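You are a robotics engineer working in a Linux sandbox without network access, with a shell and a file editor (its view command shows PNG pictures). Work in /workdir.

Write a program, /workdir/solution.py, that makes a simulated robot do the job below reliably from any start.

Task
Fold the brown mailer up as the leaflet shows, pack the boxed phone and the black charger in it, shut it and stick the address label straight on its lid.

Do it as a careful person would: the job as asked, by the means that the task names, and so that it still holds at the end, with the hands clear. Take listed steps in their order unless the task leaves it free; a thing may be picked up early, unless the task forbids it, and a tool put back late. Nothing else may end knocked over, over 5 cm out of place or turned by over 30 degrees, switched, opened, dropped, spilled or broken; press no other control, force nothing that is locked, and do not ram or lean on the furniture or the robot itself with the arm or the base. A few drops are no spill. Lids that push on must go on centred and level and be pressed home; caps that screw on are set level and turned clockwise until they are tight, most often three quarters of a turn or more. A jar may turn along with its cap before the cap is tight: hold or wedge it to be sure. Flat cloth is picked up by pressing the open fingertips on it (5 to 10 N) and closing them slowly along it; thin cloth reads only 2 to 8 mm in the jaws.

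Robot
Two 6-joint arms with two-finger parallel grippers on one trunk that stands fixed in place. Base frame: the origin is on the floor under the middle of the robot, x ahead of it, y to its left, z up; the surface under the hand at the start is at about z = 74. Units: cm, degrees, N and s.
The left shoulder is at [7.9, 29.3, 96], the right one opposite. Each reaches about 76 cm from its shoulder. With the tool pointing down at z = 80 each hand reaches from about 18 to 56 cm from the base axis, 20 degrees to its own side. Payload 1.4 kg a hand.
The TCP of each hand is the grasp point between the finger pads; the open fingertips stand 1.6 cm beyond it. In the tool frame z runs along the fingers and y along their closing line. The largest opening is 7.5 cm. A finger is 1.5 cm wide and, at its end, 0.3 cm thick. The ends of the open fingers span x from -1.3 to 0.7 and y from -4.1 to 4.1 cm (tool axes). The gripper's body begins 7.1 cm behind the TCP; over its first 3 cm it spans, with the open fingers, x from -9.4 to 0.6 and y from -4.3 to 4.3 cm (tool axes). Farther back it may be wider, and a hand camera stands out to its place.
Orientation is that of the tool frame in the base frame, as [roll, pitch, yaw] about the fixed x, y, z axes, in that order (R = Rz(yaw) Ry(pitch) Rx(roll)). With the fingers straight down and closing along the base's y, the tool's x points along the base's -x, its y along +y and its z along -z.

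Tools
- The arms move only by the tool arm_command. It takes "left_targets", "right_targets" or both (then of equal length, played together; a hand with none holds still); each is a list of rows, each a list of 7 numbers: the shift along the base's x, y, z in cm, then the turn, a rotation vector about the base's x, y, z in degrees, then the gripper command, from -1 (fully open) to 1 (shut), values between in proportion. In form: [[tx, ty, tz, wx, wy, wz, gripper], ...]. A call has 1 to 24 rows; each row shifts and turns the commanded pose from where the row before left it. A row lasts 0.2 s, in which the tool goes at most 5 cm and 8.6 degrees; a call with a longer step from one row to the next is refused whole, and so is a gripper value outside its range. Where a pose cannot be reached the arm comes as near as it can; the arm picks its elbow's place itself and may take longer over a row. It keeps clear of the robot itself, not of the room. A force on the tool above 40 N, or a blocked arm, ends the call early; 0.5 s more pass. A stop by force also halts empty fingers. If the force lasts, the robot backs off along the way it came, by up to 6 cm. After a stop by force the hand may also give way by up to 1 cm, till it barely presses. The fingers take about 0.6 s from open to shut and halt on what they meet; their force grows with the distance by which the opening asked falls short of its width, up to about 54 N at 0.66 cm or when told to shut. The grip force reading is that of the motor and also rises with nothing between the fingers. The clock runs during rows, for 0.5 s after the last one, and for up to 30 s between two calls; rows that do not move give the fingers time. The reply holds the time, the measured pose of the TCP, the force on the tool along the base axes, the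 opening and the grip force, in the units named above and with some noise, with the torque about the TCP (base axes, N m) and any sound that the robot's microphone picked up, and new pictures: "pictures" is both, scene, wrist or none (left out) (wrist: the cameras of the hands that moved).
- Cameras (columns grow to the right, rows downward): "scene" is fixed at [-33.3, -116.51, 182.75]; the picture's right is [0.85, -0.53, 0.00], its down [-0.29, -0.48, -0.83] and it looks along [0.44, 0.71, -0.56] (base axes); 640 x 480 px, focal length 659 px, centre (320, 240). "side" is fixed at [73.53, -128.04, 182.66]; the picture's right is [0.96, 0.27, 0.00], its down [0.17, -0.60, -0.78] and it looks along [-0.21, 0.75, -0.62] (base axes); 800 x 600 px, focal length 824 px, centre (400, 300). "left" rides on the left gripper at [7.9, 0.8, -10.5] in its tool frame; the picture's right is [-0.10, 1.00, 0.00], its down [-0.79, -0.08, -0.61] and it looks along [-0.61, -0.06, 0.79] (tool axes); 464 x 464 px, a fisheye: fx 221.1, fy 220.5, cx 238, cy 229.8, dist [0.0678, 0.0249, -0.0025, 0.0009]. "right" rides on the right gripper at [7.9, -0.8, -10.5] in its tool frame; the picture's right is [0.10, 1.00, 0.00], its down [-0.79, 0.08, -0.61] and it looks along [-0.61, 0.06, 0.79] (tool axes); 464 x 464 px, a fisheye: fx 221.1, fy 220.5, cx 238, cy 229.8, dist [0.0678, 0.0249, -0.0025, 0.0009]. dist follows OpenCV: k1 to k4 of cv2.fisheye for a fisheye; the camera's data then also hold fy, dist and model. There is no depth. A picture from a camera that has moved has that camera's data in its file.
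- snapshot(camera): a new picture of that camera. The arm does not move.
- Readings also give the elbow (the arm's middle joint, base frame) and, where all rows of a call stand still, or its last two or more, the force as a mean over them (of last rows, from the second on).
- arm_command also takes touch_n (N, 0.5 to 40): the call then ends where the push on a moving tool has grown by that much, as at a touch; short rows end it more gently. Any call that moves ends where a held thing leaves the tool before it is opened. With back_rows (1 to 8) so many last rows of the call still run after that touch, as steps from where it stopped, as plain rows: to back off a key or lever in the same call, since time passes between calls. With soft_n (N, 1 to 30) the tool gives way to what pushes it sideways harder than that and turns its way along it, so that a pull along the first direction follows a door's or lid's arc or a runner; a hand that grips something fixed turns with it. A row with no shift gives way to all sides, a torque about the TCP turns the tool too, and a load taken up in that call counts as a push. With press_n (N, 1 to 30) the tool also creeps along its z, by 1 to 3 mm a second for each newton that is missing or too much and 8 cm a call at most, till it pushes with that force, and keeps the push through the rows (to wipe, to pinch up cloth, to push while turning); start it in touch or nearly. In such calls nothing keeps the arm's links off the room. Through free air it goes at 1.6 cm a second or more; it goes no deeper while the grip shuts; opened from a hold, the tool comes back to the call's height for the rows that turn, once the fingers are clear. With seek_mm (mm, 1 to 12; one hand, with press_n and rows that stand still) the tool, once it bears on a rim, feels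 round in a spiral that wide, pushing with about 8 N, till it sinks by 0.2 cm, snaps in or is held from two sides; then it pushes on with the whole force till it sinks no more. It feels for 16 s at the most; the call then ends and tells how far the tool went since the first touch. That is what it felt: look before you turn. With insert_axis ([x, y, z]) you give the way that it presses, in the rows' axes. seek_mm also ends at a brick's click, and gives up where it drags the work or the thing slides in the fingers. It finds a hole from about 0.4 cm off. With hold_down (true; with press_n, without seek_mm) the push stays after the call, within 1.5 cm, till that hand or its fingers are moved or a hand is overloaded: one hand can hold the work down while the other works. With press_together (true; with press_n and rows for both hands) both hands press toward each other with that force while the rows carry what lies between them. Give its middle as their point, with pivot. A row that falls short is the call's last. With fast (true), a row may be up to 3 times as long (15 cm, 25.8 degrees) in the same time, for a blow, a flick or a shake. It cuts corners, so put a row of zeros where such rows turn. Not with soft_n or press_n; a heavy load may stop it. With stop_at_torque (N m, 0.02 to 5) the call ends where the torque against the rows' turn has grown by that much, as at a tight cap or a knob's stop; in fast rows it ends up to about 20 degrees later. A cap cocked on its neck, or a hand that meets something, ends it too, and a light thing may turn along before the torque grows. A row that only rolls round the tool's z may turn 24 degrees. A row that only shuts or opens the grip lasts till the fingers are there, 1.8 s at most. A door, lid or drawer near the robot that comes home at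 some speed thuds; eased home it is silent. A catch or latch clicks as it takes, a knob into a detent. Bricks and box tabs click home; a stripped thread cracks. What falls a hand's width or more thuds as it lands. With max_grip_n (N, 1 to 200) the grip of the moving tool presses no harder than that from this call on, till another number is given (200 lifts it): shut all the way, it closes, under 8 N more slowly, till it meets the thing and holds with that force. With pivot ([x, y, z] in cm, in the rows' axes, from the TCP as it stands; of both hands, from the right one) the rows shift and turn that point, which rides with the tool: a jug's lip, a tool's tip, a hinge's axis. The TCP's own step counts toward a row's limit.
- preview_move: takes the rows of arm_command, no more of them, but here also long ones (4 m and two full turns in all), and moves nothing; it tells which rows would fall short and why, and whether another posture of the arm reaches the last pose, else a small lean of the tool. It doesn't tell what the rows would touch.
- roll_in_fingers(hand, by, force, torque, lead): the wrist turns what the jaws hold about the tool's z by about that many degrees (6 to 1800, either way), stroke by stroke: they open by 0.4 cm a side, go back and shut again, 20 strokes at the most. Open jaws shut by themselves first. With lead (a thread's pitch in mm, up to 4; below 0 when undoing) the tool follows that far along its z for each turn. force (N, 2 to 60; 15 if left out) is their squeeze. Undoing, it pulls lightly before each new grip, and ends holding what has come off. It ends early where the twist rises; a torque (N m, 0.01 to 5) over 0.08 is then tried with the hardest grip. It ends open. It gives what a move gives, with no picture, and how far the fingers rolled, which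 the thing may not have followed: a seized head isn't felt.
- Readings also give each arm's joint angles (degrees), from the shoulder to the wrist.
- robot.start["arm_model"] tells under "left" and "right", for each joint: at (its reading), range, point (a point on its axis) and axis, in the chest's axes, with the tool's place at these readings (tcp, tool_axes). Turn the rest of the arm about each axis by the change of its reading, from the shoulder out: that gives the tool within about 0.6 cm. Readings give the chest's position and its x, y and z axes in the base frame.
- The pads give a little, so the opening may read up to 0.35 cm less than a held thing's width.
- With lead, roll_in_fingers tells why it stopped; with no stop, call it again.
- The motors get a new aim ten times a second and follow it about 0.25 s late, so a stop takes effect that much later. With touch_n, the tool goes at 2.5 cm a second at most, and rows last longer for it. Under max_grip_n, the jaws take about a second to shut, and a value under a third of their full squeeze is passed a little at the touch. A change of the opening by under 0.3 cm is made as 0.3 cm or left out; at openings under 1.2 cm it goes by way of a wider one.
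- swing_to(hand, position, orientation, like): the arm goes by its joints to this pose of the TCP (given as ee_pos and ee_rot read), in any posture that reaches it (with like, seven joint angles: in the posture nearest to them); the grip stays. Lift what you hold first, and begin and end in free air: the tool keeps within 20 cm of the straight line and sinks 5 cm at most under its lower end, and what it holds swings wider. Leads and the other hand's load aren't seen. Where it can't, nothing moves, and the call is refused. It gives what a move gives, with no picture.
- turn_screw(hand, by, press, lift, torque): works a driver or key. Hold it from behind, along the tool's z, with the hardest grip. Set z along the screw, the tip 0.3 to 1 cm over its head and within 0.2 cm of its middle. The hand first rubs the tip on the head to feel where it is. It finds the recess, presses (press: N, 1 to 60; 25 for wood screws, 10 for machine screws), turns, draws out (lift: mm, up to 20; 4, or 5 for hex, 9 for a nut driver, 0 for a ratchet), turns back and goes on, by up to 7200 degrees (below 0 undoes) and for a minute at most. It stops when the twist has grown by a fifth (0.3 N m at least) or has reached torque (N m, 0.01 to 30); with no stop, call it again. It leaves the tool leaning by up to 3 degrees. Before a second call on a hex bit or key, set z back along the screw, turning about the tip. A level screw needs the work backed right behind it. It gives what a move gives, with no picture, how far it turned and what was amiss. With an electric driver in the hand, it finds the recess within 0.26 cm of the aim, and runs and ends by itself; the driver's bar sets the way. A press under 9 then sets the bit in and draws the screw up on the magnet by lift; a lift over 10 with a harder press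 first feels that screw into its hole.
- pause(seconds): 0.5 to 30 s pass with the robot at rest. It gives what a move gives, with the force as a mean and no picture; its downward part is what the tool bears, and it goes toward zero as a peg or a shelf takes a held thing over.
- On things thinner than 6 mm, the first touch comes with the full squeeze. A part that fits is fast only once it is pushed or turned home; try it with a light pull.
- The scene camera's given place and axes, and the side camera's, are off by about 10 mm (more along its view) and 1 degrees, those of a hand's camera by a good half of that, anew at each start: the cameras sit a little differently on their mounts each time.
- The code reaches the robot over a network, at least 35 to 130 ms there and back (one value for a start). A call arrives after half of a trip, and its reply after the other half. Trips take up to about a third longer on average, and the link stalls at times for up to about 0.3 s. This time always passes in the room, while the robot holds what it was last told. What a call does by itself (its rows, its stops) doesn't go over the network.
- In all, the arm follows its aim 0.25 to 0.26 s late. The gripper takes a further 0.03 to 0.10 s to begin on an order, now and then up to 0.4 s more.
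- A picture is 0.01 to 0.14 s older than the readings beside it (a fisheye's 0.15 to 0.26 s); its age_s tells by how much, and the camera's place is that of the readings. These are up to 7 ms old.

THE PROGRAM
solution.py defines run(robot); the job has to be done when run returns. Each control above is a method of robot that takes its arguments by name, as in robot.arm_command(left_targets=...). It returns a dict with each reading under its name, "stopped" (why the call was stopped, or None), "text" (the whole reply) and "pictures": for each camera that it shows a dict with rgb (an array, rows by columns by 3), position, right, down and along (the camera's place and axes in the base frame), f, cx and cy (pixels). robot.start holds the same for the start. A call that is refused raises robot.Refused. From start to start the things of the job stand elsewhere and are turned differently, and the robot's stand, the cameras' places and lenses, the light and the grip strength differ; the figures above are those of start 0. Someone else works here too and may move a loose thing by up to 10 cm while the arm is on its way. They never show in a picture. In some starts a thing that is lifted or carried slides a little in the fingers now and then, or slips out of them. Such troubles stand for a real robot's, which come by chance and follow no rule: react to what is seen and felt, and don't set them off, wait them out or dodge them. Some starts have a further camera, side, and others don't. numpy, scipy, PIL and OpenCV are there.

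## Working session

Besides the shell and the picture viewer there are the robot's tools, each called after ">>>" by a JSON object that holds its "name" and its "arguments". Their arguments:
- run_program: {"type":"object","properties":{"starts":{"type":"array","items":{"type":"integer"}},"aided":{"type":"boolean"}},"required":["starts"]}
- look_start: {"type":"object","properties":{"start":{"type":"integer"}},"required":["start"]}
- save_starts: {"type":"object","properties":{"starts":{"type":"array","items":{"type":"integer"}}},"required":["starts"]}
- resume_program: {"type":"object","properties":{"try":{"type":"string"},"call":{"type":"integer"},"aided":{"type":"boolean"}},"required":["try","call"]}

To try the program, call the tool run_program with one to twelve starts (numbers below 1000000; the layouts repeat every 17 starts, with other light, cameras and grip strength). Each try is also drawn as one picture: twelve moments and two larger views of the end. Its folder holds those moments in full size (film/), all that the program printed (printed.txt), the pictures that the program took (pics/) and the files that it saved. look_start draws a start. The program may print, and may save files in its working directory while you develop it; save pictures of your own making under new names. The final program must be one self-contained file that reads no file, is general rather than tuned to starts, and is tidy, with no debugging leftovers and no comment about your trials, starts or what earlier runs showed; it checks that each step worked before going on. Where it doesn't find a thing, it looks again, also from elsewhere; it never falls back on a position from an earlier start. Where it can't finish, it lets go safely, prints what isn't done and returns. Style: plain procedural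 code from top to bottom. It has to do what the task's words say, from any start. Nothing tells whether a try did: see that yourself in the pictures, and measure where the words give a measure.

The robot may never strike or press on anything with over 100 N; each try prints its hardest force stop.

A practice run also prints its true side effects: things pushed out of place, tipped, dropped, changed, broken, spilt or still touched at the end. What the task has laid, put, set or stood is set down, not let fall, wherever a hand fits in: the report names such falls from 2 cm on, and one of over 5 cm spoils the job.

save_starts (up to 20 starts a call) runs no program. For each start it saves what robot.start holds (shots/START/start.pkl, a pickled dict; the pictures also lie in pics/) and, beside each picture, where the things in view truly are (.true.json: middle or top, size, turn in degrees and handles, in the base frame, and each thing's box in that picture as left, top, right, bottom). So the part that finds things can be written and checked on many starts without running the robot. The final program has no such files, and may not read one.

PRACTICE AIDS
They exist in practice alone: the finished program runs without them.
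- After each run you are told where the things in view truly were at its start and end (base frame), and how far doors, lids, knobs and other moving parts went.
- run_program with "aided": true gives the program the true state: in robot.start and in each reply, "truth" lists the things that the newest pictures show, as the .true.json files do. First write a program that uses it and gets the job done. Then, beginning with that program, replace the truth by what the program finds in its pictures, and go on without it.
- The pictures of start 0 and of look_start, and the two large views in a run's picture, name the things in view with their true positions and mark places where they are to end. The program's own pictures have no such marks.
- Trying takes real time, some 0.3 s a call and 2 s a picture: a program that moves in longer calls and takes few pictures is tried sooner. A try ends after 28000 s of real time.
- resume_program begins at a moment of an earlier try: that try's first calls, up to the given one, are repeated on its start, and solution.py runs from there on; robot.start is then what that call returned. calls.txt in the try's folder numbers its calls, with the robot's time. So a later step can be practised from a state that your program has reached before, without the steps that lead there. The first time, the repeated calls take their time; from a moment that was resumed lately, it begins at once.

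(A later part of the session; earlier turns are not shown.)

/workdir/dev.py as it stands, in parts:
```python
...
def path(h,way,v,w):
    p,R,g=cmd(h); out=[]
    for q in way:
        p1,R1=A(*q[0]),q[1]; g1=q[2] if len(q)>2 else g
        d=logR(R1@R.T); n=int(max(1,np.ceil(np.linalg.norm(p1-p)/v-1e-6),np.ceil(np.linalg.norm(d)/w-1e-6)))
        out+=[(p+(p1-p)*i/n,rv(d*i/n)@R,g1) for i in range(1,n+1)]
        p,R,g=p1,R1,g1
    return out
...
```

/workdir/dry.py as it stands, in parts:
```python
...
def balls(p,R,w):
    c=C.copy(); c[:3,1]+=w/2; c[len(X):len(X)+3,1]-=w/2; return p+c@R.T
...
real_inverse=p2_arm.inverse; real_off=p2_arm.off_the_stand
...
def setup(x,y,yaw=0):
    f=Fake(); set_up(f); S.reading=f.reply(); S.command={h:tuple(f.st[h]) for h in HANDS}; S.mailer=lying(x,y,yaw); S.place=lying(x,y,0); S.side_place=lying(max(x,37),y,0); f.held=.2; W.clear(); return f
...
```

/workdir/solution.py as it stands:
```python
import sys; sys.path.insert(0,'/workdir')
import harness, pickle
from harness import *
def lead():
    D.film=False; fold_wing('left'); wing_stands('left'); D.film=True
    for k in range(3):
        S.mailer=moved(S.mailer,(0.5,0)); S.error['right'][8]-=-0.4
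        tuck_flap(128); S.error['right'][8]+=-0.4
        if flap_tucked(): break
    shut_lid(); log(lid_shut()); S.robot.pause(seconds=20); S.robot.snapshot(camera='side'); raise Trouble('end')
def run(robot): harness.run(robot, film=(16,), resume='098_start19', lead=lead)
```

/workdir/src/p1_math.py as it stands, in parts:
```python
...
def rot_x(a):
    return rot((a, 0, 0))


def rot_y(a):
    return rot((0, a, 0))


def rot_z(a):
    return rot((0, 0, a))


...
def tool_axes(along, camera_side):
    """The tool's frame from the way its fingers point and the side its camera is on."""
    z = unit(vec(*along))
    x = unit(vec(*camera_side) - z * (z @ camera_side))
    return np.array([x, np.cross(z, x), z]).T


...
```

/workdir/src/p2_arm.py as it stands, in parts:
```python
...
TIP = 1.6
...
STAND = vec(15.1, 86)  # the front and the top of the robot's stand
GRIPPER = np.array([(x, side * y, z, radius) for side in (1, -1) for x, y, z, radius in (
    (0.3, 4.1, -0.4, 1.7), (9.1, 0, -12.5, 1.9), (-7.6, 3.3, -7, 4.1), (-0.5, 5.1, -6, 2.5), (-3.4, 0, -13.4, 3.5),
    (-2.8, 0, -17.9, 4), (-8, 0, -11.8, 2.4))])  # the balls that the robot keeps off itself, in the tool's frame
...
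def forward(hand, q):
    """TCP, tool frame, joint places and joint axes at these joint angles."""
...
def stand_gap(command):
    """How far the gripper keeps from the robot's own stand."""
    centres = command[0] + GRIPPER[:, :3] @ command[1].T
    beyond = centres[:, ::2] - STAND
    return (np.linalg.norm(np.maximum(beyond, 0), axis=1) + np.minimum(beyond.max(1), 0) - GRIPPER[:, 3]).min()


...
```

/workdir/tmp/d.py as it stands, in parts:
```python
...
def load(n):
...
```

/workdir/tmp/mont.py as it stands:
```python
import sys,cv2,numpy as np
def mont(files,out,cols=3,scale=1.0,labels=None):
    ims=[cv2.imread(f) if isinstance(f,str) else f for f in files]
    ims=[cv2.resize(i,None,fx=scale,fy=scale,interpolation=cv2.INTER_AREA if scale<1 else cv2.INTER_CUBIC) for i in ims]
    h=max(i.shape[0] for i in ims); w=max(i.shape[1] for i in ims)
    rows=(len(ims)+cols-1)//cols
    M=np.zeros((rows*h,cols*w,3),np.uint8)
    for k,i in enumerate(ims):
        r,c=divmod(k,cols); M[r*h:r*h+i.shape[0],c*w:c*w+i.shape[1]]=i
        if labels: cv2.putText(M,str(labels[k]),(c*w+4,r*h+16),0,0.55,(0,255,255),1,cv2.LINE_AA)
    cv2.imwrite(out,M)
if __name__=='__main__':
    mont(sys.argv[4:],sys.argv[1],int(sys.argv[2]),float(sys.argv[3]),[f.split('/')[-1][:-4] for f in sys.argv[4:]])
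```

View /workdir/start0/pics/000_side.png

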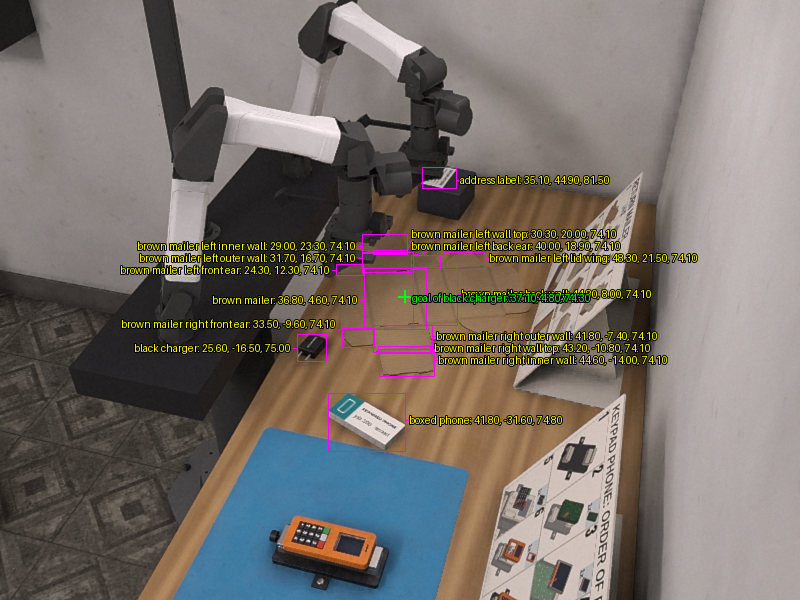

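```bash
cd /workdir; sed -n 295,330p steps.py; ls runs | sed -n 70,82p; ls runs/078*/ ; cat runs/078*/printed.txt | tail -40
```

```text
    for way in (((0,60,10,7,4.4,0),(2,80,7,7,4.2,.3),(6,102,4,6.5,4.2,.5)),((18,108,4,4.8),(32,114,6,4.6)),((46,120,12,4.4),),((56,120,18,4.4),(63,118,24,4.4)),((72,106,30,4.4,2.6),(80,100,30,4,1.3))):
        go(h,[C(*a) for a in way],v=1,hold=1); snap('side',str(way[-1])); print(tip(h,FR))
    up(h,7); snap('side','free')
def lid_home(h,lam=22):
    def C(fold,fw,w,r=6.4,N=1.5):
        c,n=cs(fold); return T(h,(HU-r*n+.3*c,0,HZ+r*c+.3*n),D(fw,lam),x=O,w=w,f=BK,F=(0,0,-N))
    go(h,[C(65,22,5.5),C(67,18,7.5)],v=1,hold=1); snap('side','open')
    go(h,[C(75,14,7.5,7),C(83,10,7.5,7.5,2),C(90,8,7.5,8,3)],v=.7,hold=1,say='90'); snap('side','90')
    go(h,C(90,8,7.5,8,9),v=.7,hold=2,say='press'); snap('side','press')
    go(h,[C(90,8,7.5,8,1),C(70,8,7.5,8,0),C(40,8,7.5,10,0)],v=.7,hold=1); snap('side','free')
    s.robot.pause(seconds=10); snap('side','later')
def label_pose(h,c,Q,pitch,az,w,depth=1.4,dz=0,du=0,side=-1,back=0):
    R=Q@Ry(pitch)@Rz(az)@tool((1,0,0),(0,side,0)); P=c+Q@A(-4.6+depth+du,-2.,dz)
    return P-R[:,2]*(1.6+back),R,G(w)
def label_pick(h='left',pitch=35,az=15):
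    L=s.v['truth']['address label']; c=A(*L['centre']); Q=Rz(L['yaw']+90)
    P=lambda w,p=pitch,**k:label_pose(h,c,Q,p,az,w,**{'dz':.3,**k})
    go(h,[hover(P(4),7)],v=5,w=8,hold=1); snap(h); go(h,[P(4,du=-2.5,dz=3),P(4,du=-2.5),P(4)],v=1.5,hold=2,say='in'); snap(h); snap('side')
    go(h,P(0),hold=4,say='pinch'); snap(h); print(s.v['truth']['address label'])
    go(h,P(0,dz=2,du=.3),v=.7,hold=1,say='2'); snap('side'); print(s.v['truth']['address label'])
    go(h,P(0,dz=5,du=1),v=.7,hold=1,say='5'); snap('side'); print(s.v['truth']['address label'])
    go(h,P(0,dz=10,du=2),v=.7,hold=1,say='10'); snap('side'); snap(h); print(s.v['truth']['address label'])
def FF(h,t,F):
    p,R,g=t; r=R[:,2]*1.6; F=A(*F); q,e=s.arm[h].ik(p,R,qof(h)); J=s.arm[h].jac(q); p,R=s.arm[h].fk(q+np.degrees((J.T@np.r_[F,np.cross(r,F)])/100/K))[:2]
    return p,R,g
def lab():
    t=s.v['truth']['address label']; f=s.v['truth'].get('label feeder',{}); print('   L',t['centre'],t['yaw'],t['tilt'],t['foot_top_z'],'feeder',f.get('centre'))
071_start0
072_start0
073_start0
074_start0
075_start0
076_start0
077_start0
078_start0
079_start0
080_start18
080_start21
080_start25
080_start28
calls.txt
film
film.png
log.pkl
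pics
printed.txt
solution.py
state.pkl
resumed 470.9 470.8
#347  [right] 
   L [37.8, 5.7, 81.6] -122.0 11 [80.4, 82.9] feeder [38.7, 44.4, 77.7]
#348 pin r lag [1.08 1.42 2.99] [ 5. -2.  0.] F [-3. -2.  7.] w 0.0 
#349  [right] 
   L [37.9, 5.7, 81.7] -123.0 7 [80.6, 82.9] feeder [38.7, 44.4, 77.7]
#351  [right] 
   L [37.7, 5.8, 81.3] -122.0 2 [80.4, 82.2] feeder [38.7, 44.4, 77.7]
#352 back l lag [ 0.04  0.04 -0.16] [ 1.  1. -0.] F [ 1. -1. -2.] w 1.51 
#353  [right] 
   L [37.5, 5.8, 80.8] -122.0 2 [80.4, 81.2] feeder [38.7, 44.4, 77.7]
#354 back l lag [ 0.03 -0.02 -0.06] [ 1.  0. -0.] F [ 1. -1. -1.] w 1.51 
#355  [right] 
   L [37.5, 5.8, 80.8] -122.0 2 [80.4, 81.1] feeder [38.7, 44.4, 77.7]
#356 back l lag [ 0.05  0.02 -0.16] [ 1.  0. -0.] F [ 1. -0. -1.] w 1.51 
#357  [right] 
   L [37.5, 5.8, 80.7] -122.0 2 [80.4, 81.1] feeder [38.7, 44.4, 77.7]
ODD left hand out of reach,  row 2 (row 2: the arm would meet the robot's body; short by 0.4 cm and 0.0 degrees) approached as far as the arm can
Traceback (most recent call last):
  File "solution.py", line 12, in run
    go(h,P(35,.7,du,w=1.5),v=.4,hold=1,say='back'); snap(g); lab()
    ~~^^^^^^^^^^^^^^^^^^^^^^^^^^^^^^^^^^^^^^^^^^^^
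  File "/workdir/lib.py", line 23, in go
    def go(h,x,**k): return move(**{h:x},**k)
                            ~~~~^^^^^^^^^^^^^
  File "/workdir/dev.py", line 68, in move
    if any('out of reach' in x for x in odd): raise RuntimeError('short')
                                              ^^^^^^^^^^^^^^^^^^^^^^^^^^^
RuntimeError: short
```

```bash
cd /workdir; cat tmp/rv.py tmp/v.py tmp/l.sh tmp/g.sh; python -c "
import json
for t in json.load(open('shots/0/pics/000_side.true.json')) if False else []: print(t)
"; ls shots/0 shots/0/pics; python - <<'E'
import json,glob
for f in glob.glob('/workdir/shots/2/pics/*side.true.json')+glob.glob('/workdir/shots/2/pics/*scene.true.json'):
    d=json.load(open(f))
    for t in (d if isinstance(d,list) else d['things']):
        if 'label' in t['name']: print(t)
E
```

```text
# replay recorded views: for n,step,where,hand,view,mailer,truth in views(run)
import sys,pickle,glob,time; sys.path[:0]=['/workdir/src','/workdir','/workdir/tmp']
from harness import *
from mont import mont
def rdir(run): return sorted(glob.glob(f'/workdir/runs/{run}*'))[0]
def state(run,index=None):
    marks=pickle.load(open(rdir(run)+'/marks.pkl','rb')); st,T=pickle.loads(marks[max(marks) if index is None else index][2]); vars(S).update(st); return T
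def records(run):
    f=open(rdir(run)+'/views.pkl','rb')
    try:
        while 1: yield pickle.load(f)
    except EOFError: return
def view_of(rec):
    n,step,wh,hand,pic,reading,err,mailer,T=rec
    S.reading=reading; S.error=err; S.robot=SimpleNamespace(snapshot=lambda camera:{'pictures':{hand:pic}}); v=photograph(hand); v.rgb=pic['rgb']; v.n=n; return v
def draw(v,m,col=(0,255,255),k=2):
    im=cv2.resize(v.rgb[...,::-1],None,fx=k,fy=k,interpolation=cv2.INTER_CUBIC)
    _,p,h,_=placed_edges(m.origin,m.axes,m.folds,v.position)
    for a,b in zip(project(v,p-h*.5),project(v,p+h*.5)): cv2.line(im,((a+.5)*k).astype(int),((b+.5)*k).astype(int),col,1)
    return im[::-1,::-1].copy()
# usage: v.py run cam cols scale [from to] [crop x0 y0 x1 y1]
import glob,cv2,sys,os
sys.path.insert(0,'/workdir/tmp')
from mont import mont
a=sys.argv
d=glob.glob(f'/workdir/runs/{a[1]}*')[0]
fs=sorted((f for c in a[2].split(',') for f in glob.glob(f'{d}/pics/*{c}.png')),key=lambda f:int(os.path.basename(f).split('_')[0]))
fs=[f for f in fs if not os.path.basename(f).startswith('000')]
if len(a)>6: fs=fs[int(a[5]):int(a[6])]
ims=[]
for f in fs:
    i=cv2.imread(f)
    if i.shape[0]==464: i=i[::-1,::-1].copy()
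    if len(a)>7: x0,y0,x1,y1=map(int,a[7:11]); i=i[y0:y1,x0:x1]
    ims.append(i)
print(len(fs)); mont(ims,'/workdir/tmp/a.png',int(a[3]),float(a[4]),[os.path.basename(f)[:-4] for f in fs])
#!/bin/bash
# compact log summary: l.sh RUNprefix
for d in /workdir/runs/$1*; do echo "-- $(basename $d)"; grep -E '^==|LOOK|rouble|TROUBLE|STOP|SHORT|NOTE' $d/log.txt | sed 's/  */ /g' | cut -c1-${2:-230}; done
#!/bin/bash
# g.sh RUN from to : compact film log
sed 's/  */ /g; s/\[ /[/g; s/ [a-z_]*:[0-9]*>/ /; s/(row [0-9]*: the arm would/(/' /workdir/runs/$1*/log.txt | sed -n ${2:-1},${3:-999}p | cut -c1-${4:-220}
shots/0:
pics
start.pkl

shots/0/pics:
000_left.json
000_left.png
000_left.true.json
000_right.json
000_right.png
000_right.true.json
000_scene.json
000_scene.png
000_scene.true.json
000_side.json
000_side.png
000_side.true.json
{'name': 'address label', 'centre': [39.6, 27.2, 81.5], 'size': [9.6, 9.2, 0.0], 'yaw': -55.0, 'tilt': 0, 'foot_top_z': [81.4, 81.6], 'box': [335, 91, 374, 131]}
{'name': 'address label', 'centre': [39.6, 27.2, 81.5], 'size': [9.6, 9.2, 0.0], 'yaw': -55.0, 'tilt': 0, 'foot_top_z': [81.4, 81.6], 'box': [213, 152, 266, 183]}
```

```bash
cd /workdir; for r in 075 076 077 078 079; do echo "== $r"; cat runs/${r}*/solution.py; done; cat runs/076*/printed.txt | cut -c1-170 | tail -60; cat runs/079*/printed.txt | cut -c1-170 | tail -40
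```

```text
== 075
import sys; sys.path.insert(0,'/workdir')
from steps import *
def run(robot):
    init(robot); h='left'; c=A(35.1,44.9,81.5); Q=Rz(-8)
    def P(p,dz=0,du=0,w=0,t=(0,0,0)):
        R=rv(Q@A(*t))@Q@Ry(p)@Rz(15)@tool((1,0,0),(0,-1,0)); co,n=cs(p); return c+Q@A(-1.53-1.5*co+du,-2,1.5*n+dz)-R[:,2]*1.6,R,G(w)
    def state(say):
        r=s.last; take(robot.snapshot(camera='side')); t=s.v['truth']['address label']; f=s.v['truth']['label feeder']
        print(say,'F',A(*r[h+'_contact_force']).round(0),A(*r[h+'_torque']).round(1),t['centre'],t['yaw'],t['foot_top_z'],f['centre'],f['tilt'],r[h+'_gripper_width'],r.get('heard'))
        return t['foot_top_z'][1]>85 or t['foot_top_z'][0]>82
    go(h,P(40,1.9,.4),hold=1); state('a')
    take(robot.pause(seconds=15))
    if state('15s'): return
    for t in ((-12,0,0),(-25,0,0),(12,0,0),(25,0,0),(0,0,-15),(0,0,15)):
        go(h,P(40,1.7,.3,t=t),hold=2)
        if state(str(t)): break
== 076
import sys; sys.path.insert(0,'/workdir')
from steps import *
def run(robot):
    init(robot); h='left'; c=A(35.1,44.9,81.5); Q=Rz(-8)
    def P(p,dz=0,du=0,w=0,t=(0,0,0)):
        R=rv(Q@A(*t))@Q@Ry(p)@Rz(15)@tool((1,0,0),(0,-1,0)); co,n=cs(p); return c+Q@A(-1.53-1.5*co+du,-2,1.5*n+dz)-R[:,2]*1.6,R,G(w)
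    def state(say):
        r=s.last; take(robot.snapshot(camera=h)); t=s.v['truth']['address label']; f=s.v['truth']['label feeder']
        print(say,'F',A(*r[h+'_contact_force']).round(0),(meas(h)[0]-cmd(h)[0]).round(1),logR(meas(h)[1]@cmd(h)[1].T).round(0),t['centre'],t['yaw'],t['foot_top_z'],f['centre'],f['tilt'],r[h+'_gripper_width'],r.get('heard'))
        return t['foot_top_z'][1]>84.3 or t['foot_top_z'][0]>82
    for t in (-4,-8,-12,-16,-20,-25):
        go(h,P(38,.8,.1,t=(t,0,0)),hold=1)
        if state(str(t)): break
    go(h,P(38,7,.3),hold=1,v=2); state('up'); snap('side')
== 077
import sys; sys.path.insert(0,'/workdir')
from steps import *
def run(robot):
    init(robot); h='left'; setM(); o,Q=frame(); Q=Q@Rz(-30)
    snap('side'); lab()
    for i in range(3): take(robot.pause(seconds=.5+i*i)); snap(h); lab()
    def P(p,dz=0,du=0,dv=0,w=0):
        R=Q@Ry(p)@Rz(15)@tool((1,0,0),(0,-1,0)); return o+Q@A(-3.2+du,-2+dv,6.8+dz)-R[:,2]*1.6,R,G(w)
    go(h,[P(35,10,5,25),P(35,7)],v=3,hold=1); snap(h); lab()
    for dz in (5,4,3,2,1.2,.7):
        go(h,P(35,dz),v=1,hold=1); snap(h); lab()
    go(h,P(35,.7,w=3),v=1,hold=3); snap(h); lab()
    go(h,P(35,.7,-3,w=3),v=.5,hold=1,say='back'); snap(h); lab()
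    go(h,P(35,6,-3,w=3),v=2,hold=1); snap(h); lab(); snap('side','end')
== 078
import sys; sys.path.insert(0,'/workdir')
from steps import *
def run(robot):
    init(robot); h='left'; o,Q=frame(); Q=Q@Rz(-30)
    def P(p,dz=0,du=0,dv=0,w=0):
        R=Q@Ry(p)@Rz(15)@tool((1,0,0),(0,-1,0)); return o+Q@A(-3.2+du,-2+dv,6.8+dz)-R[:,2]*1.6,R,G(w)
    g='right'; E=lambda z,F=None,u=1.8,v=0:T(g,(u,v,z),Z(-8,32),x=(1,0,0) if 0 else O,F=F)
    go(g,[E(16,v=10),E(9)],v=4,w=8,hold=1); snap(g); lab()
    go(g,[E(6.7),E(6.7,(0,0,-6))],v=.6,hold=2,say='pin'); snap(g); lab()
    go(h,P(35,.7,w=1.5),v=1,hold=3); snap(g); lab()
    for du in (-1,-2,-3,-3.7):
        go(h,P(35,.7,du,w=1.5),v=.4,hold=1,say='back'); snap(g); lab()
    go(h,P(45,6,-4,w=3),v=2,hold=1); snap(g); lab()
    go(g,[E(6.7),E(11)],v=.6,hold=1); snap(g); lab(); snap('side','end')
== 079
import sys; sys.path.insert(0,'/workdir')
from steps import *
def run(robot):
    init(robot); h='left'
    p,R=meas(h); go(h,[(p+A(0,2,6),R,G(1.5)),(p+A(4,25,12),R,G(1.5))],v=3)
    g='right'; E=lambda z,F=None,u=1.8,v=0:T(g,(u,v,z),Z(8,22),x=O,F=F)
    go(g,[E(6.7),E(10)],v=.6,hold=1); snap(g); lab()
    take(robot.pause(seconds=3)); snap(g); lab()
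    for u,v in ((0,0),(-3,0),(-2,3),(-2,-3),(2,3),(2,-3)):
        go(g,[E(8.5,u=u,v=v),E(6.7,u=u,v=v)],v=2); go(g,E(6.7,(0,0,-8),u,v),v=1,hold=2,say='p'); go(g,[E(6.7,u=u,v=v),E(9,u=u,v=v)],v=1.5); snap(g); lab()
    go(g,[E(6.7,u=0),E(6.7,(0,0,-3),0),E(6.7,(0,0,-3),0,5)],v=.7,hold=1,say='wipe'); go(g,E(11,u=0,v=4)); snap(g); lab(); snap('side','end')
resumed 446.2 446.1
-4 F [-6. -1.  1.] [-0.5 -0.2 -0.5] [0. 1. 0.] [35.4, 44.9, 82.5] -98.0 [81.4, 83.5] [38.7, 44.4, 77.7] 0 0.03 None
-8 F [-2. -3.  2.] [-0.4 -0.1 -0.3] [1. 1. 0.] [35.5, 45.1, 82.6] -96.0 [81.3, 83.9] [38.7, 44.4, 77.7] 0 0.03 None
-12 F [ 0. -1.  0.] [ 0. -0. -0.] [1. 0. 0.] [35.9, 44.9, 82.9] -96.0 [81.5, 84.4] [38.7, 44.4, 77.7] 0 0.03 None
up F [ 0.  0. -2.] [ 0.  -0.2 -0.2] [-1.  0.  0.] [36.0, 45.1, 89.0] -95.0 [87.8, 90.3] [38.7, 44.4, 77.7] 0 0.03 None
#327  [side] 
resumed 484.2 484.1
#359  [right] 
   L [37.5, 5.8, 80.7] -122.0 3 [80.4, 81.1] feeder [38.7, 44.4, 77.7]
#361  [right] 
   L [37.5, 5.8, 80.7] -122.0 3 [80.4, 81.1] feeder [38.7, 44.4, 77.7]
#363 p r lag [1.83 2.08 3.75] [ 5. -5. -0.] F [-2. -2. 10.] w 0.0 
#365  [right] 
   L [37.5, 5.8, 80.7] -122.0 3 [80.4, 81.1] feeder [38.7, 44.4, 77.7]
#367 p r lag [1.82 2.24 3.5 ] [ 6. -4.  0.] F [-2. -2. 11.] w 0.0 
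#369  [right] 
   L [37.5, 5.8, 80.7] -122.0 3 [80.4, 81.1] feeder [38.7, 44.4, 77.7]
#371 p r lag [1.83 2.06 3.18] [ 5. -5.  0.] F [-2. -2. 10.] w 0.0 
#373  [right] 
   L [37.5, 5.8, 80.7] -122.0 3 [80.4, 81.1] feeder [38.7, 44.4, 77.7]
#375 p r lag [1.73 2.12 3.89] [ 6. -4. -0.] F [ 0. -2. 12.] w 0.0 
#377  [right] 
   L [37.5, 5.8, 80.7] -122.0 3 [80.4, 81.1] feeder [38.7, 44.4, 77.7]
#379 p r lag [1.74 1.76 3.6 ] [ 4. -5. -0.] F [-1. -0. 12.] w 0.0 
#381  [right] 
   L [37.5, 5.8, 80.7] -122.0 3 [80.4, 81.1] feeder [38.7, 44.4, 77.7]
#383 p r lag [1.76 2.   4.31] [ 5. -5. -0.] F [-2. -3. 10.] w 0.0 
#385  [right] 
   L [37.5, 5.8, 80.7] -122.0 3 [80.4, 81.1] feeder [38.7, 44.4, 77.7]
#386 wipe r lag [1.01 2.57 1.43] [ 5. -3.  1.] F [1. 5. 3.] w 0.0 
#388  [right] 
   L [37.4, 5.1, 80.7] -122.0 3 [80.4, 81.1] feeder [38.7, 44.4, 77.7]
#389 end [side] M=(37.2, 5.2, 74.1, -94.0, 0) bw=91 fw=89 l=92 liw=98 low=90 lwt=82 riw=98 rlw=93 row=90 rwt=81 tf=88
```

```bash
cd /workdir; ls runs/076*/pics; python tmp/v.py 076 side 4 1.5 0 12 330 100 590 330
```

```text
396_side.json
396_side.png
398_left.json
398_left.png
400_left.json
400_left.png
402_left.json
402_left.png
404_left.json
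404_left.png
405_side.json
405_side.png
2
```

```bash
cd /workdir; python - <<'E'
import cv2,sys,glob
sys.path.insert(0,'tmp')
from mont import mont
ims=[cv2.resize(cv2.imread(f)[100:300,330:560],None,fx=2.3,fy=2.3) for f in ('runs/076_start0/pics/396_side.png','runs/076_start0/pics/405_side.png')]
ims+=[cv2.imread(f)[::-1,::-1].copy() for f in ('runs/076_start0/pics/398_left.png','runs/076_start0/pics/404_left.png')]
fs=sorted(glob.glob('runs/077_start0/pics/*left.png'))
ims+=[cv2.imread(f)[::-1,::-1].copy() for f in (fs[3],fs[5],fs[8],fs[9])]
ims=[cv2.resize(i,(464,464)) for i in ims]
mont(ims,'tmp/a.png',4,0.9,['a']*8)
E
```

```text
(no output)
```

View /workdir/tmp/a.png

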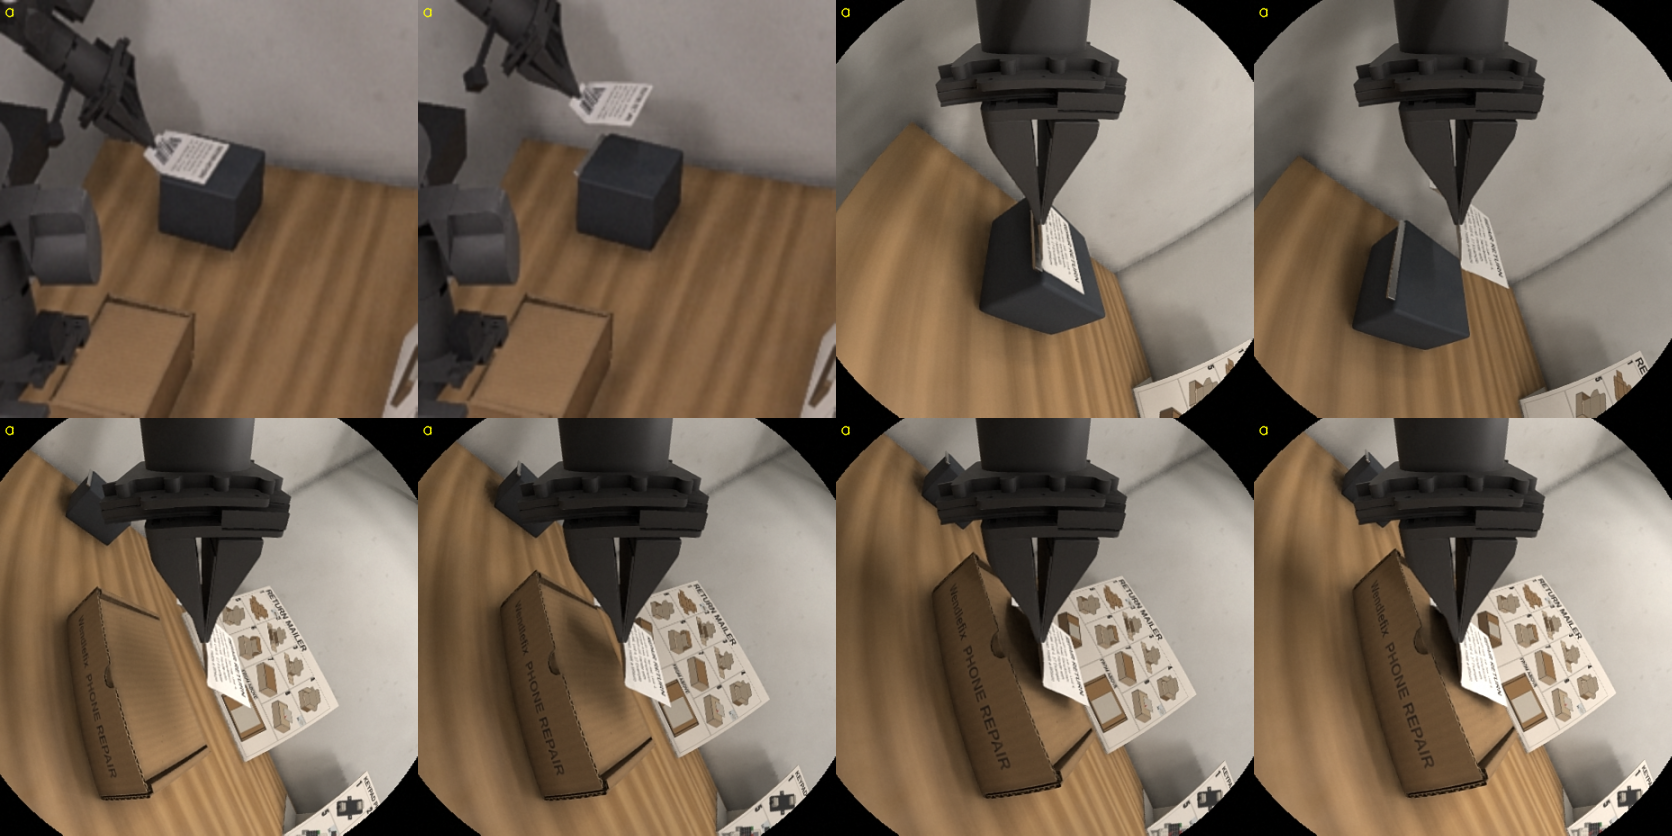

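```bash
cd /workdir; cat > tmp/ls1.py <<'E'
import sys; sys.path.insert(0,'/workdir')
from dry import *
LAB=[(35.1,44.9,-8),(57.8,30.5,38),(39.6,27.2,35),(50.4,32.7,24),(46.2,37.6,17),(37.4,39.1,10),(44.1,31.4,14),(35.3,43.9,35),(57,34,-34),(48,37.7,-29),(31.9,34,31),(57.2,43.9,18),(40.1,47.1,-8),(50.2,29.7,14),(36.5,49.3,-7),(44.2,27,10),(36.1,35.8,-6)]
WALL=[58,53,53,63,64,51,48,63,54,58,49,62,62,60,64,56,54]
setup(38,0)
def pose(c,Q,pitch,az,side,du=0,dz=0,tw=0,v=-2):
    R=Q@rot_x(tw)@rot_y(pitch)@rot_z(az)@tool_axes((1,0,0),(0,side,0))
    return c+Q@vec(-3+du,v,.9+dz),R
def margin(P,R,wall=99,h='left',w=3):
    q,e,l=real_inverse(h,P,R,vec(0,0,TIP))
    if e>.3 or l>1: return -9,'r'
    p,R,pts,_=forward(h,q); lim=S.arm[h].limits
    jm=np.minimum(q-lim[0],lim[1]-q).min()/3
    c=p+GRIPPER[:,:3]@R.T; d=pts[2]-pts[1]; t=np.clip((c-pts[1])@d/(d@d),0,1)
    up=(np.linalg.norm(c-pts[1]-t[:,None]*d,axis=1)-GRIPPER[:,3]-3.8).min()
    B=balls(p,R,w); L=np.array([pts[2]+(pts[3]-pts[2])*t for t in np.linspace(0,1,7)]+[pts[4]])
    wl=min((wall-B[:,1]-RR).min(),(wall-L[:,1]-4).min())
    bey=L[:,::2]-STAND; st=min(stand_gap((p,R)),(np.linalg.norm(np.maximum(bey,0),axis=1)-4).min())
    return min((jm,'j'),(up,'u'),(wl,'w'),(st,'s'))
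if __name__=='__main__':
  AZ=range(-60,61,10)
  for side in (-1,1):
   for pitch in (35,50):
    print('side',side,'pitch',pitch,'   '+'   '.join(f'{a:3d}' for a in AZ))
    for n,((x,y,yaw),wall) in enumerate(zip(LAB,WALL)):
        out=[]
        for az in AZ:
            m=min(margin(*pose(vec(x,y,81.5),rot_z(yaw),pitch,az,side,**k),wall) for k in (dict(du=-2.5,dz=1),dict(tw=-14)))
            out.append('   .  ' if m[0]==-9 else f'{m[0]:4.0f}{m[1]} ')
        print(f'{n:2d} {x:3.0f}{y:3.0f}{yaw:4d} w{wall-y:3.0f} ',''.join(out))
E
python tmp/ls1.py
```

```text
side -1 pitch 35    -60   -50   -40   -30   -20   -10     0    10    20    30    40    50    60
 0  35 45  -8 w 13     .   -12w  -12w   -9w   -6w   -4w   -1w    1s    0j    .     .     .     .  
 1  58 30  38 w 22     .     .     .     .     .     .     .     .     .     .     .     .     .  
 2  40 27  35 w 26     .     .     .     .     .     .     .     .     .     .     .     .     .  
 3  50 33  24 w 30     .     1j    2j    3j    3j    2j    1j    .     .     .     .     .     .  
 4  46 38  17 w 26     1j    4j    7s    6s    5j    3j    3j    3j    2j    .     .     .     .  
 5  37 39  10 w 12   -12w   -9w   -7w   -5w   -2w    0j    .     .     .     .     .     .     .  
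 6  44 31  14 w 17    -5w   -3w   -0w    3w    2j    1j    1j    2j    .     .     .     .     .  
 7  35 44  35 w 19    -2s   -2s   -3s   -2s    .     .     .     .     .     .     .     .     .  
 8  57 34 -34 w 20     .     .     .     .    -5w   -3w   -0w    3w    6w    8w   10j    7j    5j 
 9  48 38 -29 w 20     .     .     .    -6w   -4w   -1w    1w    4w    7w    5j    3j    2j    .  
10  32 34  31 w 15    -5w    .     .     .     .     .     .     .     .     .     .     .     .  
11  57 44  18 w 18    -2w   -0w    3w    5w    7j    7j    6j    5j    4j    2j    0j    .     .  
12  40 47  -8 w 15     .     .     .    -7w   -5w   -2w    1w    4w    3j    1j    .     .     .  
13  50 30  14 w 30     1j    4j    5j    5j    4j    4j    3j    1j    .     .     .     .     .  
14  36 49  -7 w 15     .     .     .    -8w   -5w   -3w    0w    2s    2s    0j    .     .     .  
15  44 27  10 w 29     0j    2j    2j    2j    1j    1j    1j    0j    .     .     .     .     .  
16  36 36  -6 w 18     .    -7w   -5w   -3w   -1w    2w    .     .     .     .     .     .     .  
side -1 pitch 50    -60   -50   -40   -30   -20   -10     0    10    20    30    40    50    60
 0  35 45  -8 w 13     .   -12w  -11w   -9w   -7w   -5w   -2w    1w    2s    1j    .     .     .  
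 1  58 30  38 w 22     .     .     .     .     .     .     .     .     .     .     .     .     .  
 2  40 27  35 w 26     .     .     .     .     .     .     .     .     .     .     .     .     .  
 3  50 33  24 w 30     1j    3j    4j    4j    3j    2j    1j    .     .     .     .     .     .  
 4  46 38  17 w 26     2j    5j    8j   10j    8j    7j    7j    5j    3j    0j    .     .     .  
 5  37 39  10 w 12   -12w  -10w   -8w   -6w   -3w   -0w    2j    2j    2j    3j    0j    .     .  
 6  44 31  14 w 17    -6w   -4w   -2w    1w    4w    5j    5j    2j    .     .     .     .     .  
 7  35 44  35 w 19    -0s   -1s   -0s    1s    2j    1j    2j    2j    .     .     .     .     .  
 8  57 34 -34 w 20     .     .     .     .    -4w   -1w    1w    4w    7w    9w   11w   11j   10j 
 9  48 38 -29 w 20     .     .     .    -5w   -3w   -0w    2w    5w    8w    8j    6j    4j    4j 
10  32 34  31 w 15    -3w   -4s    .     .     .     .     .     .     .     .     .     .     .  
11  57 44  18 w 18    -3w   -1w    1w    4w    6w    8j    7j    6j    5j    3j    1j    .     .  
12  40 47  -8 w 15     .    -9w   -9w   -7w   -5w   -3w    0w    4w    6j    4j    2j    1j    1j 
13  50 30  14 w 30     4j    7j    7j    6j    6j    5j    3j    2j    .     .     .     .     .  
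14  36 49  -7 w 15     .     .     .    -7w   -5w   -3w   -0w    3w    4s    3j    1j    .     .  
15  44 27  10 w 29     3j    6j    8j    6j    5j    5j    3j    1j    .     .     .     .     .  
16  36 36  -6 w 18     .    -7w   -5w   -3w   -1w    2w    3j    1j    0j    0j    0j    1j    .  
side 1 pitch 35    -60   -50   -40   -30   -20   -10     0    10    20    30    40    50    60
 0  35 45  -8 w 13     .     .     .     .     .     .     .     .     .     .     .     .     0j 
 1  58 30  38 w 22     .     1j    5j    9j   14j   17j   14j   11j   10j    .     .     .     .  
 2  40 27  35 w 26     .     .     .     0j    2j    5j    6s    7s    8s    6j    0j    .     .  
 3  50 33  24 w 30     .     .     2j    5j    7j    9j   11j   14j   11j    9j    8j    1j    .  
 4  46 38  17 w 26     0j    5j    4j    3j    3j    3j    5j    7j   10j   10j    8j    6j    5j 
 5  37 39  10 w 12     .     .     .     .     .     .     .     .     1j    4j    6s    6j    6j 
 6  44 31  14 w 17     .     0j    0j    0j    1j    2j    4j    7j   10j    9j    8j    7j    1j 
 7  35 44  35 w 19     .     .     .     .     .     .     0j    3j    5s    6s    8s    8j    3j 
 8  57 34 -34 w 20     .     .     .     .     .     .     .     .     1j    2j    3j    4j    4j 
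 9  48 38 -29 w 20     .     .     .     .     .     .     .     .     1j    2j    2j    0j    0j 
10  32 34  31 w 15     .     .     .     .     .     .     0j    2s    3s    4s    5s    4j    0j 
11  57 44  18 w 18     1w    4w    6w    7w    9w   11w   12j   13j   15j   13j    9j    7j    5j 
12  40 47  -8 w 15     .     .     .     .     .     .     .     0j    .     .     0j    0j    1j 
13  50 30  14 w 30     .     1j    3j    5j    6j    7j    9j   12j   12j    9j    8j    7j    .  
14  36 49  -7 w 15     .     .     .     .     .     .     .     .     .     .     .     .     .  
15  44 27  10 w 29     .     .     0j    1j    1j    3j    5j    8j   10s    9j    8j    7j    .  
16  36 36  -6 w 18     .     .     .     .     .     .     .     .     .     .     2s    2s    4s 
side 1 pitch 50    -60   -50   -40   -30   -20   -10     0    10    20    30    40    50    60
 0  35 45  -8 w 13     .     .     .     .     .     .     .     .     .     .     .     0j    2j 
 1  58 30  38 w 22     4j    8j   13j   15w   17w   19w   18j   15j    7j    .     .     .     .  
 2  40 27  35 w 26     .     .     .     1j    4j    7j    8s   10s   11u    7j    2j    .     .  
 3  50 33  24 w 30     6j    9j    9j    9j   10j   12j   14j   17j   15j   13j    8j    1j    .  
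 4  46 38  17 w 26     0j    4j    7j    7j    7j    8j    9j   11j   13j   13j   11j    9j    5j 
 5  37 39  10 w 12     .     .     .    -1w    0w    2j    2j    3j    5j    7j    8s    8u    8u 
 6  44 31  14 w 17    -3w   -1w    3w    4w    5j    6j    8j   10j   13j   13j   11j    8j    2j 
 7  35 44  35 w 19     .     1s    2j    1j    1j    2j    4j    6j    8s    9u    9u    8u    4j 
 8  57 34 -34 w 20     .     .     .     .     .     .     .     .     .     1j    1j    2j    2j 
 9  48 38 -29 w 20     .     .     .     .     .     .     .     .     .     1j    2j    3j    3j 
10  32 34  31 w 15     .     .     .     .     .     .     2j    3u    4u    5u    6u    5j    1j 
11  57 44  18 w 18    -1w    2w    5w    7w    8w   10w   11w   13w   16j   15j   11j    9j    4j 
12  40 47  -8 w 15     .     .     .     .     .     .     .     .     1j    2j    2j    3j    5j 
13  50 30  14 w 30     5j    9j    9j    9j   10j   11j   13j   15j   15j   13j   11j    6j    .  
14  36 49  -7 w 15     .     .     .     .     .     .     .     .     .     0j    0j    1j    2j 
15  44 27  10 w 29     4j    5j    5j    5j    5j    7j    8j   11j   14s   13j   11j    7j    0j 
16  36 36  -6 w 18     .     .     .     .     .     1j    0j    0j    1j    2j    5j    5s    5s 
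```

```bash
cd /workdir; cat > tmp/ls2.py <<'E'
import sys; sys.path[:0]=['/workdir','/workdir/tmp']
from ls1 import *
TH=range(-70,31,10)
for side in (-1,1):
   for pitch,az in ((40,15),(50,15),(50,-5)):
    print('side',side,'pitch',pitch,'az',az,'boxyaw','   '.join(f'{a:3d}' for a in TH))
    for x,y in ((38,-8),(38,0),(44,-8),(44,0),(50,-8),(50,0),(50,8),(44,8)):
        out=[]
        for yaw in TH:
            m=min(margin(*pose(vec(x,y,80.3),rot_z(yaw),pitch,az,side,**k)) for k in (dict(du=-3.5,dz=1),dict(dz=3),dict()))
            out.append('   .  ' if m[0]==-9 else f'{m[0]:4.0f}{m[1]} ')
        print(f'{x:3.0f}{y:3.0f}'+' '*22,''.join(out))
E
python tmp/ls2.py
```

```text
side -1 pitch 40 az 15 boxyaw -70   -60   -50   -40   -30   -20   -10     0    10    20    30
 38 -8                          3s    3s    2s    2s    .     .     .     .     .     .     .  
 38  0                          3s    3s    2s    2s    1j    .     .     .     .     .     .  
 44 -8                          9s    8s    7s    6j    2j    .     .     .     .     .     .  
 44  0                          9s    8s    7s    7s    4j    .     .     .     .     .     .  
 50 -8                         15s   13s   11j    8j    4j    0j    .     .     .     .     .  
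 50  0                         15s   13s   13s   10j    6j    2j    .     .     .     .     .  
 50  8                         15s   12j   10j    9j    9j    5j    0j    .     .     .     .  
 44  8                          9s    8s    6j    5j    5j    3j    .     .     .     .     .  
side -1 pitch 50 az 15 boxyaw -70   -60   -50   -40   -30   -20   -10     0    10    20    30
 38 -8                          5s    4s    4s    3j    .     .     .     .     .     .     .  
 38  0                          5s    4s    4s    4s    1j    .     .     .     .     .     .  
 44 -8                         10s    9s    8s    6j    1j    .     .     .     .     .     .  
 44  0                         10s    9s    8s    8s    4j    .     .     .     .     .     .  
 50 -8                         15s   14s   11j    8j    4j    .     .     .     .     .     .  
 50  0                         15s   14s   14j   10j    6j    2j    .     .     .     .     .  
 50  8                         15s   14s   13j   12j    9j    5j    0j    .     .     .     .  
 44  8                         10s    9s    8s    8j    7j    3j    .     .     .     .     .  
side -1 pitch 50 az -5 boxyaw -70   -60   -50   -40   -30   -20   -10     0    10    20    30
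 38 -8                          9s    8s    7s    7s    3j    .     .     .     .     .     .  
 38  0                          9s    8s    7s    7s    6j    1j    .     .     .     .     .  
 44 -8                         14s   13s   11s    9j    5j    1j    .     .     .     .     .  
 44  0                         14s   13s   11s   11s    8j    3j    .     .     .     .     .  
 50 -8                         19j   17j   14j   10j    6j    3j    .     .     .     .     .  
 50  0                         17j   18s   16j   13j    9j    5j    1j    .     .     .     .  
 50  8                         16j   18j   17s   15j   12j    8j    4j    0j    .     .     .  
 44  8                         14s   13s   11s   10j    9j    7j    2j    .     .     .     .  
side 1 pitch 40 az 15 boxyaw -70   -60   -50   -40   -30   -20   -10     0    10    20    30
 38 -8                          3s    2s    1s    1s    1s    2s    3s    4s    .     .     .  
 38  0                          3s    2s    1s    1s    1s    2s    3s    4s    5s    .     .  
 44 -8                          4j    8j    7s    7s    6s    6s    7s    5j    .     .     .  
 44  0                          2j    6j    7s    7s    6s    6s    7s    8s    8j    .     .  
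 50 -8                          3j    6j   10j   11s   11s   11s   11s    .     .     .     .  
 50  0                          1j    4j    8j   11j   11s   11s   11s   12j    8j    .     .  
 50  8                          .     1j    5j    9j   11s   11s   11s   13s   12j    9j    .  
 44  8                          .     3j    5j    6j    6s    6s    7s    8s    9s    9j    1j 
side 1 pitch 50 az 15 boxyaw -70   -60   -50   -40   -30   -20   -10     0    10    20    30
 38 -8                          3s    2s    2s    1s    2s    3s    4s    2j    .     .     .  
 38  0                          3s    2s    2s    1s    2s    3s    4s    5s    6j    .     .  
 44 -8                          4j    8j    8s    7s    8s    9s   10s    .     .     .     .  
 44  0                          1j    5j    8s    7s    8s    9s   10s   11s    6j    .     .  
 50 -8                          2j    6j   10j   13j   13s   14s    9j    .     .     .     .  
 50  0                          .     4j    7j   11j   13s   14s   14s   12j    .     .     .  
 50  8                          .     0j    5j    9j   13j   14s   14s   16s   13j    6j    .  
 44  8                          .     2j    7j    7s    8s    9s   10s   11s   12s    8j    2j 
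side 1 pitch 50 az -5 boxyaw -70   -60   -50   -40   -30   -20   -10     0    10    20    30
 38 -8                          3j    4s    3s    2s    2s    2s    3s    4s    6s    7s    .  
 38  0                          .     4s    3s    2s    2s    2s    3s    4s    6s    7s    7s 
 44 -8                          1j    5j    8s    8s    7s    8s    9s   10s   11s    7j    .  
 44  0                          .     2j    6j    8s    7s    8s    9s   10s   11s   12s   10j 
 50 -8                          .     3j    7j   11j   13s   14s   15s   15s   12j    .     .  
 50  0                          .     0j    5j    9j   12j   14s   15s   15s   16s   15j    8j 
 50  8                          .     .     1j    6j   10j   13j   15s   15s   16s   17s   16j 
 44  8                          .     .     3j    7j    7s    8s    9s   10s   11s   12s   11s 
```

```bash
cd /workdir; grep -v '^#.*\]' runs/077*/printed.txt | cut -c1-120 | head -40; cat runs/077*/printed.txt | head -30 | cut -c1-150; cat resume_from
```

```text
resumed 451.2 451.0
   L [36.0, 45.1, 89.0] -95.0 10 [87.8, 90.3] feeder [38.7, 44.4, 77.7]
   L [36.0, 45.1, 89.0] -95.0 10 [87.8, 90.3] feeder [38.7, 44.4, 77.7]
   L [36.0, 45.1, 89.0] -95.0 10 [87.8, 90.3] feeder [38.7, 44.4, 77.7]
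   L [36.0, 45.1, 89.1] -95.0 10 [87.8, 90.3] feeder [38.7, 44.4, 77.7]
   L [37.9, 5.6, 88.3] -122.0 9 [87.2, 89.4] feeder [38.7, 44.4, 77.7]
   L [37.8, 5.7, 86.0] -122.0 10 [84.8, 87.2] feeder [38.7, 44.4, 77.7]
   L [37.8, 5.7, 84.9] -122.0 11 [83.7, 86.2] feeder [38.7, 44.4, 77.7]
   L [37.8, 5.7, 84.0] -122.0 11 [82.8, 85.2] feeder [38.7, 44.4, 77.7]
   L [37.8, 5.7, 83.0] -122.0 11 [81.7, 84.2] feeder [38.7, 44.4, 77.7]
   L [37.8, 5.7, 82.2] -122.0 12 [80.9, 83.4] feeder [38.7, 44.4, 77.7]
   L [37.8, 5.7, 81.7] -122.0 11 [80.4, 82.9] feeder [38.7, 44.4, 77.7]
   L [37.4, 6.0, 81.1] -121.0 4 [80.5, 81.6] feeder [38.7, 44.4, 77.7]
   L [34.9, 7.7, 80.8] -122.0 3 [80.5, 81.0] feeder [38.7, 44.4, 77.7]
   L [33.9, 8.2, 83.4] -124.0 39 [80.5, 86.3] feeder [38.7, 44.4, 77.7]
resumed 451.2 451.0
#326  [side] 
   L [36.0, 45.1, 89.0] -95.0 10 [87.8, 90.3] feeder [38.7, 44.4, 77.7]
#328  [left] 
   L [36.0, 45.1, 89.0] -95.0 10 [87.8, 90.3] feeder [38.7, 44.4, 77.7]
#330  [left] 
   L [36.0, 45.1, 89.0] -95.0 10 [87.8, 90.3] feeder [38.7, 44.4, 77.7]
#332  [left] 
   L [36.0, 45.1, 89.1] -95.0 10 [87.8, 90.3] feeder [38.7, 44.4, 77.7]
#334  [left] 
   L [37.9, 5.6, 88.3] -122.0 9 [87.2, 89.4] feeder [38.7, 44.4, 77.7]
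#336  [left] 
   L [37.8, 5.7, 86.0] -122.0 10 [84.8, 87.2] feeder [38.7, 44.4, 77.7]
#338  [left] 
   L [37.8, 5.7, 84.9] -122.0 11 [83.7, 86.2] feeder [38.7, 44.4, 77.7]
#340  [left] 
   L [37.8, 5.7, 84.0] -122.0 11 [82.8, 85.2] feeder [38.7, 44.4, 77.7]
#342  [left] 
   L [37.8, 5.7, 83.0] -122.0 11 [81.7, 84.2] feeder [38.7, 44.4, 77.7]
#344  [left] 
   L [37.8, 5.7, 82.2] -122.0 12 [80.9, 83.4] feeder [38.7, 44.4, 77.7]
#346  [left] 
   L [37.8, 5.7, 81.7] -122.0 11 [80.4, 82.9] feeder [38.7, 44.4, 77.7]
#348  [left] 
   L [37.4, 6.0, 81.1] -121.0 4 [80.5, 81.6] feeder [38.7, 44.4, 77.7]
#349 back l lag [ 0.15  0.04 -0.18] [ 1.  1. -0.] F [ 2.  1. -2.] w 3.02 
#350  [left] 
   L [34.9, 7.7, 80.8] -122.0 3 [80.5, 81.0] feeder [38.7, 44.4, 77.7]
#352  [left] 
   L [33.9, 8.2, 83.4] -124.0 39 [80.5, 86.3] feeder [38.7, 44.4, 77.7]
```

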